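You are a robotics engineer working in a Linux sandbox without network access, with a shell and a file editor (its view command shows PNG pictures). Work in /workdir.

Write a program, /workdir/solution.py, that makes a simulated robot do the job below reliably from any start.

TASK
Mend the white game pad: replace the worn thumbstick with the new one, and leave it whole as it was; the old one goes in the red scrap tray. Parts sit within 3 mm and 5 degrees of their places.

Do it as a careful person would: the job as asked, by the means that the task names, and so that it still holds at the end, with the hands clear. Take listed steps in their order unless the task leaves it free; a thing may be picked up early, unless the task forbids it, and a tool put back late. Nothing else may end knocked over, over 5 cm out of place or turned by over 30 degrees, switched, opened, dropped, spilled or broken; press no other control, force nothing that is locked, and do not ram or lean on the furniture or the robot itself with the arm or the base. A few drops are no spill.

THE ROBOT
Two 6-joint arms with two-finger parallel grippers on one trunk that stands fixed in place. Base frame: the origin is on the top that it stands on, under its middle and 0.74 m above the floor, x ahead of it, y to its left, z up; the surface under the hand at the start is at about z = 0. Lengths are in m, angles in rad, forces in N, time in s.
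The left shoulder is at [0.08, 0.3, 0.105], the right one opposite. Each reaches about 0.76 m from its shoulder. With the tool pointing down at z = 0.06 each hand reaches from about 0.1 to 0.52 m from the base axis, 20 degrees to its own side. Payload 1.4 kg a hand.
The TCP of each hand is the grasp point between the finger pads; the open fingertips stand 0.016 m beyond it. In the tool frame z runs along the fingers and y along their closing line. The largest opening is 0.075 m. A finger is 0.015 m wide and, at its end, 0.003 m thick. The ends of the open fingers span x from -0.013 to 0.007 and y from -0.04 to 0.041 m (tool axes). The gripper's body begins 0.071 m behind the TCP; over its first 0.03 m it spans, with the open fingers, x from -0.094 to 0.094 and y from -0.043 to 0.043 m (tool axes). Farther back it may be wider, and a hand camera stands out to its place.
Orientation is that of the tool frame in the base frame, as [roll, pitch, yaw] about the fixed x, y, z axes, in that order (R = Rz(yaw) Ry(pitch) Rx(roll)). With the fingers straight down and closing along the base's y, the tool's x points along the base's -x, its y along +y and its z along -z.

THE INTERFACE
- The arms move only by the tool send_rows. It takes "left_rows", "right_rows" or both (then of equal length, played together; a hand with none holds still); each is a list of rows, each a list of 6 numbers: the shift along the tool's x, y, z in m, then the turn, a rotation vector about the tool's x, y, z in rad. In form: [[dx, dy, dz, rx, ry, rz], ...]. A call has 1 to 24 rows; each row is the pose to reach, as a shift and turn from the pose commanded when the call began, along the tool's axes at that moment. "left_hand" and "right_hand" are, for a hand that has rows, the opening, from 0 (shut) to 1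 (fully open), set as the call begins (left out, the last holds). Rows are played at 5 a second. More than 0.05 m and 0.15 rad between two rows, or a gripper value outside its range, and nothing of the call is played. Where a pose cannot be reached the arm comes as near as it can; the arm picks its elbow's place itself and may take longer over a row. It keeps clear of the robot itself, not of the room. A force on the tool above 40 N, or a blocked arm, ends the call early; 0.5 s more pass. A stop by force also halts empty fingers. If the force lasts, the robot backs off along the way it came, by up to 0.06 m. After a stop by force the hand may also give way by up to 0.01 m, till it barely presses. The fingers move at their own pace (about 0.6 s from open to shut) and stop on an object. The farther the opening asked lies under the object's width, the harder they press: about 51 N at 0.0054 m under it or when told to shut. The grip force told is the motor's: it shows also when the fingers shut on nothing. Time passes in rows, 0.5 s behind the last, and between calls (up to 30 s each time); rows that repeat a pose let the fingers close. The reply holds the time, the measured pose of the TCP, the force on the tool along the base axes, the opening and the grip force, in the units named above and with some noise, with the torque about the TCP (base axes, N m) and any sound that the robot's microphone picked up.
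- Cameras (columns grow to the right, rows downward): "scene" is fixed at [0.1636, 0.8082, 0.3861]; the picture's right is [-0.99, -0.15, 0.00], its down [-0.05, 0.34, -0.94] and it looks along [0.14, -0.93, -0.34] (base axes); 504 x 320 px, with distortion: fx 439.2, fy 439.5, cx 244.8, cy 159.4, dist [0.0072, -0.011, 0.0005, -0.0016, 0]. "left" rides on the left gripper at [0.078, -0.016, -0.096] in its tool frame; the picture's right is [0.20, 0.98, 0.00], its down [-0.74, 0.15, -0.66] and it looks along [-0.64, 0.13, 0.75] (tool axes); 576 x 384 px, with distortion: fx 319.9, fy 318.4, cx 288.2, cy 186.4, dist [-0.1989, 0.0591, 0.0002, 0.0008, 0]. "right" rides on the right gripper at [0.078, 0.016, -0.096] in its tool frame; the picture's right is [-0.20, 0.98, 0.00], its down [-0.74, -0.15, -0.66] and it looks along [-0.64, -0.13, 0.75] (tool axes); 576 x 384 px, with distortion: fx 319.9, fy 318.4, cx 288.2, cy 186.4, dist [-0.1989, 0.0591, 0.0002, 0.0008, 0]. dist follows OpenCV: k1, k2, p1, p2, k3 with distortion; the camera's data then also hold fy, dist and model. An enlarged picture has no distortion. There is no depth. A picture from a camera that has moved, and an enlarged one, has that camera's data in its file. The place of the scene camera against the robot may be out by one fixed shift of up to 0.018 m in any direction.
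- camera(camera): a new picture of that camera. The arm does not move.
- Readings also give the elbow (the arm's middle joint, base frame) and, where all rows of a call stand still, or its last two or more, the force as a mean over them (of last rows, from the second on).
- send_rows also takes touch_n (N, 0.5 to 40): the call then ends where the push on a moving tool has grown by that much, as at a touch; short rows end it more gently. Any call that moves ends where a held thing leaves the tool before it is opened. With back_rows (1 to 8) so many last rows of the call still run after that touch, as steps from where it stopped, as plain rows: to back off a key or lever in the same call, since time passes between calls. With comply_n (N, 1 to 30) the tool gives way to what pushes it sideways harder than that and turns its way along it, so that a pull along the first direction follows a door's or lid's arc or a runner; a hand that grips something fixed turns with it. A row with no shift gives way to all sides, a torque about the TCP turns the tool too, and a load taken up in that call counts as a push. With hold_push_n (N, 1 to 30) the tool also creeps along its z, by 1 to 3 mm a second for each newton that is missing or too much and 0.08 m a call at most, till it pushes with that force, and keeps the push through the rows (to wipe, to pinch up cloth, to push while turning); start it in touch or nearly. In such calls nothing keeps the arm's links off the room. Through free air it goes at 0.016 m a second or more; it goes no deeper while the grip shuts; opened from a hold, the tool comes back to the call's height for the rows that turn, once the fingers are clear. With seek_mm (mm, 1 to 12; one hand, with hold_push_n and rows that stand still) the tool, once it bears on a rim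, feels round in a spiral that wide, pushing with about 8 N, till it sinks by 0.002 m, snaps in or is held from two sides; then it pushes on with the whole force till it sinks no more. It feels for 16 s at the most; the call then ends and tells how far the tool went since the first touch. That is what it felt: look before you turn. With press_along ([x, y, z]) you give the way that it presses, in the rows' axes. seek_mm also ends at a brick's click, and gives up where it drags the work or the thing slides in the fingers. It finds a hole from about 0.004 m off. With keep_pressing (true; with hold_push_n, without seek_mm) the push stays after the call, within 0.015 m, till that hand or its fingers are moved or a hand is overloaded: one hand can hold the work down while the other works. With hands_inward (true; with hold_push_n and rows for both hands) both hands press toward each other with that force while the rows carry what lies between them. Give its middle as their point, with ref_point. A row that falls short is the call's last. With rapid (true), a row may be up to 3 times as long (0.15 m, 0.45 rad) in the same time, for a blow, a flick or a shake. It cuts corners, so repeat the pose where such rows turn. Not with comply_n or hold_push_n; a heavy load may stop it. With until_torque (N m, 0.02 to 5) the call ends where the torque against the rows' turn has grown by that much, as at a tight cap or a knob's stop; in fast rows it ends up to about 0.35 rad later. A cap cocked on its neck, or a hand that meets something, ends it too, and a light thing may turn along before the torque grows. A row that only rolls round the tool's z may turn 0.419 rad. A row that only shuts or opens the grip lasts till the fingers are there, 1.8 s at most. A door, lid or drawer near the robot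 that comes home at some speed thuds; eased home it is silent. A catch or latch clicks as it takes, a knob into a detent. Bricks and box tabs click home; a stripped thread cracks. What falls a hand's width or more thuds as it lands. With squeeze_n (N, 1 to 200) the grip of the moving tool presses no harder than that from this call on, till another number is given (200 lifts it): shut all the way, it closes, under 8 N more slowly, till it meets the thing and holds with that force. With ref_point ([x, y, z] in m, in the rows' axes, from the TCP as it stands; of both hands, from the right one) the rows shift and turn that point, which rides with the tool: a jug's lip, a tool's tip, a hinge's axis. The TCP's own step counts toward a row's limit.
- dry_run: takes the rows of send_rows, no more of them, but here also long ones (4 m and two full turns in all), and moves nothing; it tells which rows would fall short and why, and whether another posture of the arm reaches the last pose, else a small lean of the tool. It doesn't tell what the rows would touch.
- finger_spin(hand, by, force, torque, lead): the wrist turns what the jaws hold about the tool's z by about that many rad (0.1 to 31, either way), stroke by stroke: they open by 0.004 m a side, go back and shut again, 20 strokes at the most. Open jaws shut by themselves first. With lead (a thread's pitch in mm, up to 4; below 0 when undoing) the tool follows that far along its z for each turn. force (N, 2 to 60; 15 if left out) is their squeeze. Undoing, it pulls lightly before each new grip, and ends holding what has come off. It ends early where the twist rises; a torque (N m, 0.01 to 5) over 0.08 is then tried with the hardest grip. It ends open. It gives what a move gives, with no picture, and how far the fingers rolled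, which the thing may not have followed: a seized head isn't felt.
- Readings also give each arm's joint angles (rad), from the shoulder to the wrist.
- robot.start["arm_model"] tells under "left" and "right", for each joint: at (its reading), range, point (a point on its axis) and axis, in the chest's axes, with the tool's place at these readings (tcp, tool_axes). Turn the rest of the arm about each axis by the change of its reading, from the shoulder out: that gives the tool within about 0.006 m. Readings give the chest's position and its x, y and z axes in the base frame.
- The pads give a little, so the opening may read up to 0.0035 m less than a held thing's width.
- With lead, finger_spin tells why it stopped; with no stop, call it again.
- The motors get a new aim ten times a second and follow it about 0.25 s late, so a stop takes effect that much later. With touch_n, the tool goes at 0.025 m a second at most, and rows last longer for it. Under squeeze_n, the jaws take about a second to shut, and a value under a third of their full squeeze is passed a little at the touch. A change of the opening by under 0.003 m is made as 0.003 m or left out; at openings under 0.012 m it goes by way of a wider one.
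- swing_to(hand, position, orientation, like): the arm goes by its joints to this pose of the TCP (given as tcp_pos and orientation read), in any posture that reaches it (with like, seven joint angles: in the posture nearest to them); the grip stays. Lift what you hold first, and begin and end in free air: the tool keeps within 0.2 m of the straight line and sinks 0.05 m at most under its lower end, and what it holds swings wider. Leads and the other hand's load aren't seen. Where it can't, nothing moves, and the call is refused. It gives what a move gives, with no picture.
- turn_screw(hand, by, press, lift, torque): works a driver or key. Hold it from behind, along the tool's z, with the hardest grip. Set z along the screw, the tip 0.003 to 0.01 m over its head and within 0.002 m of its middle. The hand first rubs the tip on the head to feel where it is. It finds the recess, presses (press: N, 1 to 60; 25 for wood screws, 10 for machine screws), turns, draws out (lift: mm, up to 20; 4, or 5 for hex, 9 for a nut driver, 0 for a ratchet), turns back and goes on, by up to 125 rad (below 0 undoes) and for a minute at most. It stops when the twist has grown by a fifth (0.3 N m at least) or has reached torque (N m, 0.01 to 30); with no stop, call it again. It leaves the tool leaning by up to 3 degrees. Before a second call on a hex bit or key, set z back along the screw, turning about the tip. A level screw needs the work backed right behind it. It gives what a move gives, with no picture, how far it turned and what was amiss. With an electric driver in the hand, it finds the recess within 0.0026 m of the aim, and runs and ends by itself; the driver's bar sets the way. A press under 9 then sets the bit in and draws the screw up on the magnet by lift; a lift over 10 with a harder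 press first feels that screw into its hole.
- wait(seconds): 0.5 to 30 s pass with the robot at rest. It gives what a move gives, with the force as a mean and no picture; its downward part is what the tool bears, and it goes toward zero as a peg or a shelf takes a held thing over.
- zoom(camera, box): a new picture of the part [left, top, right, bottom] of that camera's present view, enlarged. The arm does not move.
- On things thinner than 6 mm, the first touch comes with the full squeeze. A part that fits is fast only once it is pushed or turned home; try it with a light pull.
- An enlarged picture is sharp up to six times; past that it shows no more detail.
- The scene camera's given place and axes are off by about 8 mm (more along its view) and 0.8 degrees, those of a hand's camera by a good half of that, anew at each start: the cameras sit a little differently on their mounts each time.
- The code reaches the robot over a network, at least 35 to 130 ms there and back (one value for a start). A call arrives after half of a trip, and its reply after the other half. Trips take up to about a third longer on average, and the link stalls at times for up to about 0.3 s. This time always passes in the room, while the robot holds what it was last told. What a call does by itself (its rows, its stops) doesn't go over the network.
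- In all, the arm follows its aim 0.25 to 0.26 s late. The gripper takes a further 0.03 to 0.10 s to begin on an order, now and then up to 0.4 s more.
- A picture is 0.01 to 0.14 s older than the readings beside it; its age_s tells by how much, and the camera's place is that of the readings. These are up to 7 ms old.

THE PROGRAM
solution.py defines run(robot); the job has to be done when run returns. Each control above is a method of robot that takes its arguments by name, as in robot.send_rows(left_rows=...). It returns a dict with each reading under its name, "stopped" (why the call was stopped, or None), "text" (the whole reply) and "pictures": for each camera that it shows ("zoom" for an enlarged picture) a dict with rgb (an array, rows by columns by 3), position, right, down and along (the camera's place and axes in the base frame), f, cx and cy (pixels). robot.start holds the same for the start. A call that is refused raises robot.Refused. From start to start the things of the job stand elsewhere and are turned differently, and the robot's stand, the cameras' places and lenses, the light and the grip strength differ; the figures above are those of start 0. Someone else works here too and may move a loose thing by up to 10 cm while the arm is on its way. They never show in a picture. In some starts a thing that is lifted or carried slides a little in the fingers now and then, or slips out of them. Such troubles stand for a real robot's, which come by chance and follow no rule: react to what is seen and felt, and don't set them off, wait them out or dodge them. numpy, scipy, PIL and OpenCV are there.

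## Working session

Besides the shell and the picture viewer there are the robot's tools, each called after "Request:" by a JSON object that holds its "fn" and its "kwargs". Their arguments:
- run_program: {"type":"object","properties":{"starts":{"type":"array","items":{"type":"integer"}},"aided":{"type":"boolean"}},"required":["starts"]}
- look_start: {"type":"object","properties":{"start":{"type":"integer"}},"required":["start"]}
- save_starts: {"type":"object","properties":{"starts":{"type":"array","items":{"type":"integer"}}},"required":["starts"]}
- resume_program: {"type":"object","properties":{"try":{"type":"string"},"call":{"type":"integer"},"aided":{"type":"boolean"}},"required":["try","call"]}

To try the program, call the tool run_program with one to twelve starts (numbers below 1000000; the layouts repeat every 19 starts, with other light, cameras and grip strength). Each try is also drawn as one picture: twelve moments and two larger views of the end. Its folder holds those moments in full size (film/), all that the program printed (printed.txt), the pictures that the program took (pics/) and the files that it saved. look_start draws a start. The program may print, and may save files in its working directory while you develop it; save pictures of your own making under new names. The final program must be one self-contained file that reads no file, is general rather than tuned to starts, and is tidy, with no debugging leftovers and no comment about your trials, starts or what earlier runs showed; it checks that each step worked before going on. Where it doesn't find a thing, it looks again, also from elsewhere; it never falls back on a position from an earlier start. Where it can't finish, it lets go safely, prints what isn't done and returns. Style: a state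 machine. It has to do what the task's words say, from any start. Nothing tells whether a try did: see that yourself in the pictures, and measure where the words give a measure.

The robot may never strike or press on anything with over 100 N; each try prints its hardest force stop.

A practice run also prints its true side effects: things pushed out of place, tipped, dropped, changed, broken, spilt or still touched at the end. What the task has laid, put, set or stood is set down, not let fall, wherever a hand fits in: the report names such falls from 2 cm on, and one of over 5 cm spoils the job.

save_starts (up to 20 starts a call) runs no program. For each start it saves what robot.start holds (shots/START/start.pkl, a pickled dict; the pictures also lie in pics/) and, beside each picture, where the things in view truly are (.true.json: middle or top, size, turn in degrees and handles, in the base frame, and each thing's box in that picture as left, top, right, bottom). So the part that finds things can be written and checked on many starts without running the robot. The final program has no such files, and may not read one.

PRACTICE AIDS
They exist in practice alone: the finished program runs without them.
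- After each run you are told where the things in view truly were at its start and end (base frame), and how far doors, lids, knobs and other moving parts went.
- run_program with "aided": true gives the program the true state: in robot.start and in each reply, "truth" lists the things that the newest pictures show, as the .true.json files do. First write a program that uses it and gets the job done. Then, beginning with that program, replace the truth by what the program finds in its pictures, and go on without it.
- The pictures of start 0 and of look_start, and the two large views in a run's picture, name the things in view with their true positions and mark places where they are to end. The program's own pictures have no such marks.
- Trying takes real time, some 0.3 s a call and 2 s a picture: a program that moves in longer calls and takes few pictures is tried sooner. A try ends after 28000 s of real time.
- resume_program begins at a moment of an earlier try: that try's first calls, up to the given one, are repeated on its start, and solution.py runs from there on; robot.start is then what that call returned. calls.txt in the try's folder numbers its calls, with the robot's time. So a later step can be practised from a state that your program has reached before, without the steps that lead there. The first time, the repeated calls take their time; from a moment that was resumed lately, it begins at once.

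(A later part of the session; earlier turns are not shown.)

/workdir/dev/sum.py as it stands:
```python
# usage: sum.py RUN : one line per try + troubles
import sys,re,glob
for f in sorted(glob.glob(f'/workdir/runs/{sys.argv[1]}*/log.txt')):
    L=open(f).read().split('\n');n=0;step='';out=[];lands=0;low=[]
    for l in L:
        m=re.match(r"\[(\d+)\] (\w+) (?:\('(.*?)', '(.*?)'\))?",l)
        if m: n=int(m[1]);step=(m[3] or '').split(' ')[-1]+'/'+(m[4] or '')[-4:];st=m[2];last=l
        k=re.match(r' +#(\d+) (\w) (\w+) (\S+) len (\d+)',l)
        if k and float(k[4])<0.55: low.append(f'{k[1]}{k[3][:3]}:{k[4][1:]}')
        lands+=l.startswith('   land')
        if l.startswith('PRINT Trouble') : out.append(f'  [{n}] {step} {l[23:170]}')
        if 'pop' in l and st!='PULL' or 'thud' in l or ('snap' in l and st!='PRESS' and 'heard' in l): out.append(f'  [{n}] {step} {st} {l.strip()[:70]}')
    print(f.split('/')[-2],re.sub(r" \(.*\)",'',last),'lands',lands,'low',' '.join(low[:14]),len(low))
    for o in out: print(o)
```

```bash
cd /workdir; ls; ls src dev | head -150; python3 dev/sum.py 091; wc -l src/*.py
```

```text
__pycache__
dev
pics
runs
shots
solution.py
src
start0
dev:
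P1.pkl
P2.pkl
P3.pkl
PF.pkl
Pcur.py
base.py
common.py
e1.py
e2.py
e3.py
e4.py
e5.py
e6.py
e_10a.py
e_10b.py
e_10c.py
e_10d.py
e_10e.py
e_10f.py
e_11a.py
e_11b.py
e_5a.py
e_5b.py
e_5c.py
e_6a.py
e_6b.py
e_6c.py
e_7a.py
e_7b.py
e_8a.py
e_8b.py
e_8c.py
e_8d.py
e_8e.py
e_8f.py
e_8g.py
e_9a.py
e_9b.py
e_9c.py
ed.py
final_a.py
harness.py
id2.pkl
id3.pkl
layouts.py
lg.py
lib.py
lib2.py
m.png
m2.png
mk.sh
model0.py
model1.py
model2.py
mont.py
plot.py
rec.py
rec2.py
resume_.py
rs.sh
scenes0.png
scenes1.png
src_ctx10
src_ctx10a
src_ctx2
src_ctx4
src_ctx5
src_ctx6a
src_ctx7a
src_ctx8a
src_ctx9
src_ctx9a
src_ctx9b
sum.py
t1.py
t10.py
t11.py
t12.py
t13.py
t14.py
t15.py
t16.py
t17.py
t18.py
t19.py
t2.py
t20.py
t21.py
t22.py
t23.py
t24.py
t25.py
t26.py
t3.py
t30.py
t31.py
t32.py
t33.py
t34.py
t35.py
t36.py
t37.py
t38.py
t39.py
t4.py
t40.py
t41.py
t42.py
t5.py
t50.py
t51.py
t6.py
t60.py
t61.py
t62.py
t63.py
t64.py
t65.py
t7.py
t70.py
t8.py
t80.py
t81.py
t82.py
t9.py
unused.py
views8.pkl
x0.py
x1.py
x10.py
x11.py
x2.py
x3.py
x4.py
x5.py
x6.py
x7.py
x8.py
x9.py
x_br.py
x_moved.py
x_peak.py
x_peek.py
x_pop.py
x_re.py
x_ride.py
x_rounds.py
x_stop.py
x_stop2.py
091_start126 [545] FINISH  t=870 real=1259 lands 73 low 15thu:.13 16thu:.08 17thu:.11 18thu:.08 49pad:.54 375cap:.05 375cap:.00 375cap:.00 8
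  [376] cap/seat RELEASE call 379 send_rows ['heard: snap'] None
  [511] disc/seat PRESS call 519 send_rows ['heard: pop'] None
091_start127 [581] FINISH  t=942 real=1272 lands 75 low 463cro:.17 1
  [295] bracket/seat 'carry': the stick bracket has slid to the very fingertips
  [389] cap/seat RELEASE call 392 send_rows ['heard: snap'] None
091_start128 [578] FINISH  t=964 real=1322 lands 73 low 129pad:.50 147pad:.54 395cap:.08 395cap:.05 395cap:.00 5
  [540] disc/seat FIT call 549 send_rows ['heard: snap'] None
091_start129 [565] FINISH  t=890 real=1237 lands 73 low 15thu:.16 16thu:.22 18thu:.14 378cap:.00 378cap:.00 378cap:.00 6
091_start130 [616] FINISH  t=1013 real=1363 lands 80 low 15thu:.50 16thu:.17 17thu:.15 18thu:.21 4
  [328] bracket/seat 'carry': the left arm was stopped: stopped in row 6 (left hand): the held thing left the tool; the commanded pose is now the measured one
091_start131 [541] FINISH  t=854 real=1184 lands 57 low 348cap:.00 348cap:.02 348cap:.00 429cro:.09 430cro:.13 5
  [427] cross/seat 'grasp': the direction cross is not where it was
091_start132 [539] FINISH  t=874 real=1180 lands 65 low 27thu:.36 1
  [384] cap/seat RELEASE call 387 send_rows ['heard: snap'] None
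  [502] disc/seat FIT call 510 send_rows ['heard: snap'] None
091_start133 [555] FINISH  t=898 real=1229 lands 79 low 369cap:.05 369cap:.00 369cap:.00 491dis:.09 4
  [370] cap/seat RELEASE call 373 send_rows ['heard: snap'] None
  [523] disc/seat PRESS call 531 send_rows ['heard: pop'] None
091_start134 [1063] GIVE_UP t=3713 real=5286 lands 15 low 253thu:.14 256thu:.19 257thu:.17 258thu:.14 259thu:.14 262thu:.16 264thu:.13 265thu:.17 268thu:.22 269thu:.13 270thu:.23 271thu:.07 274thu:.16 275thu:.14 351
  [250] thumbstick/seat 'find': the new thumbstick is nowhere to be seen
  [356] thumbstick/seat 'locate': the new thumbstick is nowhere to be seen
  [498] thumbstick/seat 'locate': the new thumbstick is nowhere to be seen
  [638] thumbstick/seat 'locate': the new thumbstick is nowhere to be seen
  [783] thumbstick/seat 'locate': the new thumbstick is nowhere to be seen
  [924] thumbstick/seat 'locate': the new thumbstick is nowhere to be seen
091_start135 [568] FINISH  t=941 real=1217 lands 83 low 464cro:.46 1
  [237] thumbstick/tray 'find': the worn thumbstick is not on its seat
  [387] cap/seat RELEASE call 390 send_rows ['heard: snap'] None
  [533] disc/seat PRESS call 542 send_rows ['heard: pop'] None
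091_start136 [566] FINISH  t=876 real=1167 lands 65 low 464cro:.50 466cro:.50 2
091_start137 [586] FINISH  t=927 real=1266 lands 86 low 403cap:.00 403cap:.00 403cap:.00 3
  [404] cap/seat RELEASE call 407 send_rows ['heard: snap'] None
   115 src/a_geom.py
   157 src/b_shape.py
   225 src/c_parts.py
   190 src/d_view.py
   360 src/e_arm.py
   438 src/f_bench.py
   642 src/g_job.py
  2127 total
```

```bash
cd /workdir; cat src/f_bench.py
```

```text
# --------------------------------------------------------------------------
# The bench: what stands where, how to find it, and how to get there.
# --------------------------------------------------------------------------
WORK = flat(320, 70, 0, -35 * DEG)  # both hands reach the pad here
SPARE_ROOM = (215, -65), (445, 335)  # parts may be laid aside between these corners
CLEARANCE, EMPTY_CLEARANCE = 14.0, 24.0  # under a carried part, and under empty fingers
WIDER = 16  # on the open mat, the fingers open this much more
DRAG = 30  # a hemmed-in part is drawn this far along the mat
HOLD_DOWN = 10, 18  # the least and the most force with which the pad is held down
LOOSE = spread(8, 8, 8, 0.15, 0.15, 0.15)
SKY = 1e6 * UP
MOST_LEAN = 35 * DEG  # of a hand near the mat
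WEAK_MATCH, GOOD_MATCH, SURE_MATCH, CLEAR_MATCH = 0.3, 0.45, 0.52, 0.7
AMPLE, TIGHT = 16, 6  # room between things that are laid aside
# Where the left hand rests and where it looks from (x, y, yaw); the right one's are mirrored.
REST = (330, 330, 0.0)
LOOKOUTS = [(250, 110, 0.0), (250, 215, 0.0), (330, 140, 0.0), (260, 150, -1.4), (250, 10, 0.0),
            (260, 210, 1.3), (350, 300, 0.0), (370, 240, -1.4), (230, 320, 0.0), (330, 300, 1.4)]


class Bench:
    """The two arms, and the program's belief about the things before them."""

    def __init__(self, robot):
        self.left, self.right = Arm(robot, "left", self.listen), Arm(robot, "right", self.listen)
        self.places = {}  # poses of the things on the mat
        self.askew = set()  # those of them that do not stand flat on it
        self.fitted = [CROSS, DISC, PLATE, CAP, BRACKET, WORN, SOUND]  # what is on the pad
        self.seats = {part: part.seat for part in self.fitted}
        self.set_worn_side(0)
        self.holder = self.carried = self.in_hand = None  # arm, part, and its pose in the tool's frame
        self.width = 0.0  # of the part, where it is held
        self.pressing = None  # the point of the pad that the right hand holds down
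        self.work = WORK
        self.fast = self.push_fits()  # how many push fits are home, by their sounds

    def listen(self, reply):
        heard = "".join(line for line in reply["text"].splitlines() if line.startswith("heard"))
        self.fast += heard.count("snap") - heard.count("pop")
        if reply.get("stopped"):
            for arm in (self.left, self.right):
                arm.halt(reply)

    def push_fits(self):
        return sum(bool(part.hold) for part in self.fitted)

    def set_worn_side(self, side):
        self.seats[WORN] = self.seats[NEW] = flat(*STICK_PLACES[side], 14)
        self.seats[SOUND] = flat(*STICK_PLACES[1 - side], 14)

    def place_of(self, part):
        return self.places[PAD] @ self.seats[part] if part in self.fitted else self.places[part]

    def over_pad(self, point, margin=0.0):
        """Whether a point lies over the part of the pad that the face plate covers."""
        return PAD in self.places and PLATE.gaps(self.places[PAD], [point])[0] <= margin

    def shape_of(self, part, without=None):
        if part is not PAD:
            return part.shape
        return sum((p.shape.placed(self.seats[p]) for p in self.fitted if p is not without), PAD.shape)

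    def in_the_way(self, part):
        """All else that may hide a part from a camera."""
        shape = Shape()
        for other, frame in self.places.items():
            if other is not part and not (other is PAD and part in self.fitted):
                shape += self.shape_of(other).placed(frame, hiding_only=True)
        if part in self.fitted:
            shape += self.shape_of(PAD, without=part).placed(self.places[PAD], hiding_only=True)
        if self.carried not in (None, part):
            shape += self.shape_of(self.carried).placed(self.holder.tool @ self.in_hand, hiding_only=True)
        return shape

    # ---- seeing ----

    def match(self, view, part, guess, covariance, reach, turn):
        """The best fit of a part near a guess."""
        shape, others = self.shape_of(part), self.in_the_way(part)
        fit = refine(view, shape, guess, guess, covariance, others)
        if fit.score < 0.6:
            eye, depths = view.camera[:3, 3], (0.93, 1, 1.07) if reach > 10 else (1,)
            steps = 20 * np.arange(-int(reach / 20 + 0.3), int(reach / 20 + 0.3) + 1)
            points = [guess[:3, 3] + (x, y, 0) for x in steps for y in steps if np.hypot(x, y) < reach + 6]
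            yaws = np.linspace(-turn, turn, 2 * int(turn / 0.1 + 0.5) + 1) if turn > 0.05 else (0,)
            frames = [pose(eye + depth * (point - eye), rot(yaw * UP) @ guess[:3, :3])
                      for point in points for depth in depths for yaw in yaws]
            starts = search(view, shape, frames, min(reach, 15), others, shrink=4 if reach > 10 else 3)
            fit = best([fit] + [refine(view, shape, s, guess, covariance, others) for s in starts])
        return fit

    def pore_over(self, view, part, guess, reach, most_turn, most_tilt, step):
        """The best fits of a part that may be shifted, turned and tilted from a guess; no two of them alike."""
        eye, middle, others = view.camera[:3, 3], apply(guess, part.middle), self.in_the_way(part)
        most_turn = min(most_turn, PI / part.folds) if part.folds <= 4 else 0
        turns = [guess[:3, :3] @ turn for turn in attitudes(most_turn, most_tilt, step)]
        frames = [pose(eye + depth * (middle - eye) - turn @ part.middle, turn)
                  for turn in turns for depth in np.exp(0.3 * min(step, 0.3) * np.arange(-2, 3))]
        fits = [Fit(frame, None) for frame in [guess] + search(view, part.marked, frames, reach, keep=40)]
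        for keep in (12, 6):
            fits = [refine(view, part.marked, fit.frame, fit.frame, LOOSE, others) for fit in fits]
            fits = [fit for fit in fits if -12 < part.lowest(fit.frame) < 62]
            fits.sort(key=lambda fit: -fit.proof)
            fits = [fit for i, fit in enumerate(fits)
                    if all(distance(fit.frame, better.frame)[0] > 2 for better in fits[:i])][:keep]
        return fits

    def trace_askew(self, part, guess, arm, reach=8.0):
        """Looks for a part that lies askew near a guess; the best fit."""
        view = arm.picture(apply(guess, part.corners(reach)))
        fit = refine(view, part.marked, guess, guess, LOOSE, self.in_the_way(part))
        for _ in range(2):
            if fit.proof < CLEAR_MATCH:
                fit = max([fit] + self.pore_over(view, part, guess, reach, 0.1, 0.3, 0.1), key=lambda f: f.proof)
                guess = fit.frame
        # Its distance is less sure than that it is not in the mat.
        ray = fit.frame[:3, 3] - view.camera[:3, 3]
        fit.frame = shifted(fit.frame, ray / ray[2] * np.clip(-part.lowest(fit.frame), 0, 5))
        return fit

    def sight(self, arm, part, guess, reach=6.0, turn=0.04, sure=False):
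        """Looks for a thing near a guess; its pose, or None."""
        if part in self.askew:
            fit = self.trace_askew(part, guess, arm, reach)
            return fit.frame if fit.proof > GOOD_MATCH else None
        view = arm.picture(apply(guess, part.corners(0.7 * reach)))
        covariance = arm.expect(guess, reach / 2, turn)
        fit = self.match(view, part, guess, covariance, reach, turn)
        least = WEAK_MATCH if reach < 8 and distance(guess, fit.frame)[0] < 2 else GOOD_MATCH
        if fit.score < least or fit.share < 0.07 or (sure and fit.proof < SURE_MATCH):
            return None
        # The tray's plain outline is too vague to correct the arm by.
        return levelled(fit.frame if part is TRAY else arm.learn(fit, guess, covariance), guess[2, 3])

    def glance(self, arm, part, reach=40.0, turn=0.12):
        """Renews the place of a thing; tells whether it was seen."""
        frame = self.sight(arm, part, self.places[part], reach, turn)
        if frame is not None:
            self.places[part] = frame
        return frame is not None

    def follow(self, arm, part, reach=6.0, turn=0.04):
        """Renews the place of a thing that should not have gone far."""
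        if not any(self.glance(arm, part, reach * wider, turn * wider) for wider in (1, 3)):
            raise Trouble(f"the {part.name} is not where it was")
        return self.places[part]

    def peer_at(self, thing):
        """Looks for a thing past the carried part, from one side and from the other; tells whether it was seen."""
        arm, over = self.holder, shifted(self.holder.tool, 15 * UP)
        for aside in (60, -60):
            self.travel(arm, over @ pose((0, aside, 0)))
            if self.glance(arm, thing):
                return True
        return False

    def scan(self, arm, part):
        """Looks for a thing anywhere in the hand's present view; its pose, or None."""
        view, size = arm.picture(), np.linalg.norm(part.high - part.low)
        tiles = np.array([(x, y, 0.0) for x in range(170, 520, 45) for y in range(-340, 450, 45)])
        local = apply(inv(view.camera), tiles)
        tiles = tiles[view.spans(local, -10) & (np.linalg.norm(local, axis=1) < 400)]
        yaws = np.arange(0, 2 * PI / part.folds, 0.175 if size > 60 else 0.27)
        frames = [flat(*tile, yaw) for tile in tiles for yaw in yaws]
        tried = []
        for frame in search(view, self.shape_of(part), frames, 26, self.in_the_way(part),
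                            shrink=4 if size > 100 else 2, keep=40):
            guess = flat(*view.on_level(view.pixels(frame[:3, 3]), 0), yaw_of(frame))
            taken = any(thing.gaps(place, [guess[:3, 3]])[0] == 0 for thing, place in self.places.items()
                        if thing is not PAD) or self.over_pad(guess[:3, 3])
            if len(tried) < 4 and not taken and all(distance(guess, t)[0] > 12 for t in tried):
                tried.append(guess)
                found = self.sight(arm, part, guess, 14, 0.2 if size > 60 else PI / part.folds, sure=True)
                if found is not None:
                    return found
        return None

    def lookouts(self, near, arms):
        """Takes a hand to one lookout after the other, beginning near a pose; yields its arm there."""
        lookouts = [(arm, self.mirrored(arm, place, 130)) for place in LOOKOUTS for arm in arms]
        lookouts.sort(key=lambda item: np.linalg.norm(apply(item[1], (-40, 0, 146))[:2] - near[:2, 3]))
        for arm, lookout in lookouts:
            self.make_way_for(arm)
            self.travel(arm, lookout, opening=None if arm is self.holder else 75)
            yield arm

    def hunt(self, part, near):
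        """Looks all over the mat for a thing that stands on it; tells whether it was found."""
        self.forget(part)
        for arm in self.lookouts(near, [self.left, self.right]):
            frame = self.scan(arm, part)
            if frame is not None:
                turn = yaw_of(frame) - yaw_of(near)
                self.places[part] = frame @ flat(0, 0, 0, wrap(turn, 2 * PI / part.folds) - turn)
                return True
        return False

    def look_around(self, part, near, most_turn, most_tilt, least):
        """Looks from three sides for a part that has fallen; tells whether it was found."""
        arm = self.left if near[1, 3] > -60 else self.right
        self.make_way_for(arm)
        self.forget(part)
        for side in (0, 1.1, -1.1):
            lookout = pointing_down((*near[:2, 3], 112), yaw_of(WORK) * (arm is self.left) + side) @ pose((20, 0, 0))
            self.travel(arm, lookout, opening=75)
            self.glance(arm, PAD)
            view = arm.picture(apply(levelled(near, 15), part.corners(35)))
            guess = levelled(near, 25 - part.middle[2])
            rough = self.pore_over(view, part, guess, 50, most_turn, most_tilt, 0.25 if part.long else 0.33)
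            fit = max((self.trace_askew(part, f.frame, arm) for f in rough[:3] if f.proof > WEAK_MATCH),
                      key=lambda f: f.proof, default=Fit(None, None))
            frame = None
            if fit.proof > SURE_MATCH and tilt_of(fit.frame) < (0.07 if part.long else 0.2) and fit.frame[2, 3] < 9:
                guess = flat(*view.on_level(view.pixels(fit.frame[:3, 3]), 0), yaw_of(fit.frame))
                frame = self.sight(arm, part, guess, sure=True)
            if frame is None and fit.proof > least:
                frame = fit.frame
                self.askew.add(part)
            if frame is not None:
                self.places[part] = frame
                return True
        return False

    def forget(self, part):
        self.places.pop(part, None)
        self.askew.discard(part)

    def check_grip(self):
        """Renews the pose of the carried part in the hand, where it may have slid; tells whether it was made out."""
        arm, part = self.holder, self.carried
        if not self.grips(arm):
            raise Trouble(f"the {part.name} has slipped out of the fingers")
        guess = arm.tool @ self.in_hand
        view = arm.picture(np.vstack([apply(shifted(guess, z * UP), part.corners(3)) for z in (0, -6)]))
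        axes = np.kron(np.eye(2), self.in_hand[:3, :3])
        covariance = axes.T @ spread(0.6, 0.5, 1.5, 0.02, 0.05, 0.02) @ axes
        others = self.in_the_way(part).placed(pose(-1.5 * UP))  # so that its seat does not seem to swallow it
        fit = refine(view, self.shape_of(part), guess, guess, covariance, others)
        for slide, turn in ((3, 0), (8, 0.1), (14, 0)):
            if fit.score < 0.55:
                slid = self.match(view, part, shifted(guess, -slide * UP), 9 * covariance, 8, turn)
                risen = slid.frame[2, 3] - guess[2, 3]
                if slid.score > max(fit.score + 0.1, GOOD_MATCH) and risen < (3.5 if slid.score > 0.85 else 1.5):
                    fit = slid
        if fit.score > GOOD_MATCH:
            self.in_hand = inv(arm.tool) @ fit.frame
        return fit.score > WEAK_MATCH

    def grips(self, arm):
        return abs(arm.width - self.width) < 2.5

    def off_seat(self, arm, part):
        """How far a fitted part is seen to be from its seat: (mm aside, mm up, rad)."""
        seat = self.place_of(part)
        view = arm.picture(apply(seat, part.corners(6)))
        fit = self.match(view, part, seat, spread(0.7, 0.7, 3, 0.05, 0.05, 0.08), 6, 0)
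        off = twist(inv(seat) @ fit.frame) if fit.score > GOOD_MATCH else np.full(6, np.inf)
        return np.array([np.hypot(*off[:2]), off[2], np.linalg.norm(off[3:])])

    # ---- getting about ----

    @staticmethod
    def mirrored(arm, place, height):
        side = 1 if arm.side == "left" else -1
        return pointing_down((place[0], side * place[1], height), side * place[2])

    def headroom(self, points):
        """How far these points could sink before one of them is level with the mat or with a thing near it."""
        missing = THINGS - {*self.places, *self.fitted, self.carried}  # these could be anywhere
        floor = np.full(len(points), max((thing.high[2] for thing in missing), default=0.0))
        for thing, frame in self.places.items():
            top = apply(frame, thing.corners())[:, 2].max()
            floor = np.maximum(floor, top * (thing.gaps(frame, points) < 20))
        return (points[:, 2] - floor).min()

    def travel(self, arm, target, opening=None):
        """Takes a hand, and what it carries, over whatever stands between, to above the target."""
        if not arm.aim_known:
            arm.go(shifted(arm.tool, 8 * UP))
            arm.resync()
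        start, points, clearance = arm.tool, hand_points(max(arm.width, opening or 0)), EMPTY_CLEARANCE
        if arm is self.holder:
            load = np.vstack([self.carried.plan(), self.carried.corners()])
            points, clearance = np.vstack([points, apply(self.in_hand, load)]), CLEARANCE
        # The hand turns the way that its wrist allows, which need not be the short one.
        swing = (arm.nearly(target) - arm.links) @ arm.chain.motion(arm.links)[1][5]
        unturned = pose(target[:3, 3], rot(-swing * UP) @ target[:3, :3])
        shift, turn = distance(start, unturned)
        poses = []
        for share in np.linspace(0, 1, int(max(shift / 25, (turn + abs(swing)) / 0.11)) + 2):
            tool = between(start, unturned, share)
            poses.append(pose(tool[:3, 3], rot(share * swing * UP) @ tool[:3, :3]))
        heights = [tool[2, 3] - self.headroom(apply(tool, points)) + clearance for tool in poses]
        for i, tool in enumerate(poses):
            height = max(heights[max(i - 1, 0):i + 2])
            tool[2, 3] = height if arm is self.holder and 0 < i < len(poses) - 1 else max(height, tool[2, 3])
        if poses[0][2, 3] > start[2, 3] + 5:
            arm.go(poses[0])
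        arm.go(*poses[1:], step=40, opening=opening)

    def rest(self, arm):
        if arm is self.right:
            self.let_pad_go()
        target = self.mirrored(arm, REST, 120)
        if distance(arm.tool, target)[0] > 40:
            self.travel(arm, target)

    def make_way_for(self, arm):
        if arm is self.right:
            self.let_pad_go()
            self.rest(self.left)
        elif self.pressing is None:
            self.rest(self.right)

    def is_clear(self, part, frame, room=0):
        """Whether a part would stand well clear of the pad and the work place, and with room beside all else."""
        others = [(thing, place) for thing, place in self.places.items() if thing is not part]
        if part is not PAD:
            others.append((PAD, self.work))
        return all(min(thing.gaps(place, apply(frame, part.footprint())).min(),
                       part.gaps(frame, apply(place, thing.footprint())).min()) >= (AMPLE if thing is PAD else room)
                   for thing, place in others)

    def free_spots(self, part, near, yaws):
        """Poses in which a part would stand clear: the roomy ones first, and of those the nearest."""
        (left, low), (right, high) = SPARE_ROOM
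        spots = [tuple(near)] + list(itertools.product(range(left, right, 15), range(low, high, 15)))
        spots.sort(key=lambda spot: np.linalg.norm(np.subtract(spot, near)))
        for room, spot, yaw in itertools.product((AMPLE, TIGHT), spots, yaws):
            points = apply(flat(*spot, 0, yaw), part.footprint())
            inside = np.all((points[:, :2] > (left - 5, low - 5)) & (points[:, :2] < (right + 5, high + 5)))
            if inside and self.is_clear(part, flat(*spot, 0, yaw), room):
                yield flat(*spot, 0, yaw)

    def hand_fits(self, part, frame, grasp, width, opening=None):
        """Whether the hand can be at a part without meeting anything; with an opening, also come down around it."""
        tool, gaps = frame @ grasp, np.linspace(width, (opening or width) + 2, 3)
        swept = apply(tool, np.vstack([hand_points(gap) for gap in gaps]))
        if swept[:, 2].min() < 0.3 or self.in_the_way(part).hides(swept - 0.5 * UP, SKY).any():
            return False
        itself = part.shape.placed(frame, hiding_only=True)
        return not (opening and itself.hides(apply(tool, hand_points(opening - 2)), SKY).any())

    def opening_for(self, part, frame, grasp):
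        """How wide the fingers have room to be when they come down around a part on the mat, or None."""
        openings = min(part.opening + WIDER, 75), part.opening
        return next((wide for wide in openings if self.hand_fits(part, frame, grasp, part.width, wide)), None)

    def pinch_for(self, part):
        """The best (arm, grasp, width, opening) for a part that lies askew or hemmed in, or None."""
        frame, options = self.places[part], []
        for (pinch, width), pitch in itertools.product(part.pinches(), np.arange(0, 360, 8) * DEG):
            tips = pinch @ pose(rotation=rot((0, pitch, 0)))
            before, after = lean_of(frame @ tips), lean_of(tips)  # as it lies, and with the part upright
            if before < MOST_LEAN + 0.02:
                cost = 0.5 * before + after + 2 * max(after - MOST_LEAN, 0) + abs(pinch[0, 3]) / 150
                options += [(cost - depth / 20 - gap / 100, tips @ pose((0, 0, depth - FINGER_LENGTH)), width, gap)
                            for depth in (7, 5, 3, 1, -1) for gap in (14, 8)]
        options.sort(key=lambda option: option[0])
        for arm in (self.left, self.right):
            for _, grasp, width, gap in options[:3000]:
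                if self.hand_fits(part, frame, grasp, width, width + gap) and arm.reaches(frame @ grasp, 0.1):
                    return arm, grasp, width, width + gap
        return None

    def drag_for(self, part):
        """The best (arm, tool in the part's frame, shift) to draw a long part aside by a stick hole, or None."""
        frame, (low, high) = self.places[part], np.array(SPARE_ROOM)

        def room_at(point):
            gaps = [thing.gaps(place, [point])[0] for thing, place in self.places.items() if thing is not part]
            return min(*gaps, *(point[:2] - low + 40), *(high - point[:2] + 40))

        pulls = [(np.r_[place, part.high[2] - 5 + FINGER_LENGTH], np.r_[shift, 0])
                 for place in STICK_PLACES for shift in circle(DRAG, count=12)[0]]
        pulls.sort(key=lambda pull: -room_at(apply(frame, pull[0]) + 1.5 * pull[1]))
        yaws = yaw_of(WORK) - yaw_of(frame) + np.array([0, 0.8, -0.8, 1.6, -1.6])
        for (point, shift), yaw, arm in itertools.product(pulls[:8], yaws, (self.left, self.right)):
            tip = pointing_down(point, yaw) @ pose((1.5, 0, 0))
            if self.hand_fits(part, frame, tip, 0) and all(arm.reaches(shifted(frame @ tip, s)) for s in (0, shift)):
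                return arm, tip, shift
        return None

    def righted(self, spot):
        """The pose in which the carried part can be left at a spot, as upright as the hand can lean."""
        tool = spot @ inv(self.in_hand)
        back = rot(unit(np.cross(UP, tool[:3, 2])) * max(lean_of(tool) - MOST_LEAN, 0))
        frame = pose(apply(spot, self.carried.middle) - back @ spot[:3, :3] @ self.carried.middle, back @ spot[:3, :3])
        hand = apply(frame @ inv(self.in_hand), hand_points(self.width))
        return shifted(frame, -min(hand[:, 2].min(), self.carried.lowest(frame)) * UP)

    # ---- pressing with shut fingers ----

    def poise(self, arm, target, gap, tolerance, thing=PAD):
        """Brings the tool to `gap` over a pose in a thing's frame, so that a dip will take it there."""
        for attempt in range(8):
            arm.land(arm.dipped(arm.nearly(self.places[thing] @ target), -gap))
            aim = self.follow(arm, thing) @ target
            above = arm.tool[2, 3] - aim[2, 3]
            miss = arm.chain.forward(arm.dipped(arm.links, above))[:2, 3] - aim[:2, 3]
            if np.linalg.norm(miss) < tolerance * (1 + 0.15 * attempt):
                return above
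        raise Trouble(f"the {arm.side} fingertips do not get into place")

    @staticmethod
    def leaning(hold, up=0.0, back=0.0):
        """The right tool in the pad's frame, leaning away over the grips, with its tip at a hold."""
        axes = rot(PI / 2 * UP) @ rot((0, -hold[3], 0)) @ pointing_down((0, 0, 0))[:3, :3] @ rot(-PI / 2 * UP)
        return pose(np.add(hold[:3], (0, -back, up)) - FINGER_LENGTH * axes[:, 2], axes)

    def reach_for_pad(self, hold):
        """Brings the right hand's shut fingers near enough to the pad for a good look."""
        arm = self.right
        self.make_way_for(arm)
        if not arm.aim_known:
            arm.resync()
        arm.go(*(self.places[PAD] @ self.leaning((0,) + hold[1:], *off) for off in ((70, 110), (45, 35))), opening=0)
        self.pressing = hold

    def hold_pad_down(self):
        """Sets those fingers on the pad and presses."""
        arm, hold = self.right, self.pressing
        arm.go(*(self.places[PAD] @ self.leaning(hold, *off) for off in ((40, 30), (14, 5))))
        self.follow(arm, PAD, 8)
        arm.dip(self.poise(arm, self.leaning(hold), 5, 2.5) + 2)
        self.bear_down(arm.links, 2, 4.5, 7, HOLD_DOWN[0])

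    def bear_down(self, links, *forces):
        self.right.strain(links, -np.r_[forces, forces[-1]])
        if distance(self.right.chain.forward(links), self.right.tool)[0] > 12:
            raise Trouble("the right fingers have slid off the game pad")

    def let_pad_go(self):
        if self.pressing is not None:
            arm, self.pressing = self.right, None
            arm.strain(arm.links, (-6, -3, 0))
            away = self.places[PAD][:3, :3] @ (0, -1, 0)
            arm.go(shifted(arm.tool, 25 * UP + 10 * away), shifted(arm.tool, 65 * UP + 110 * away))
```

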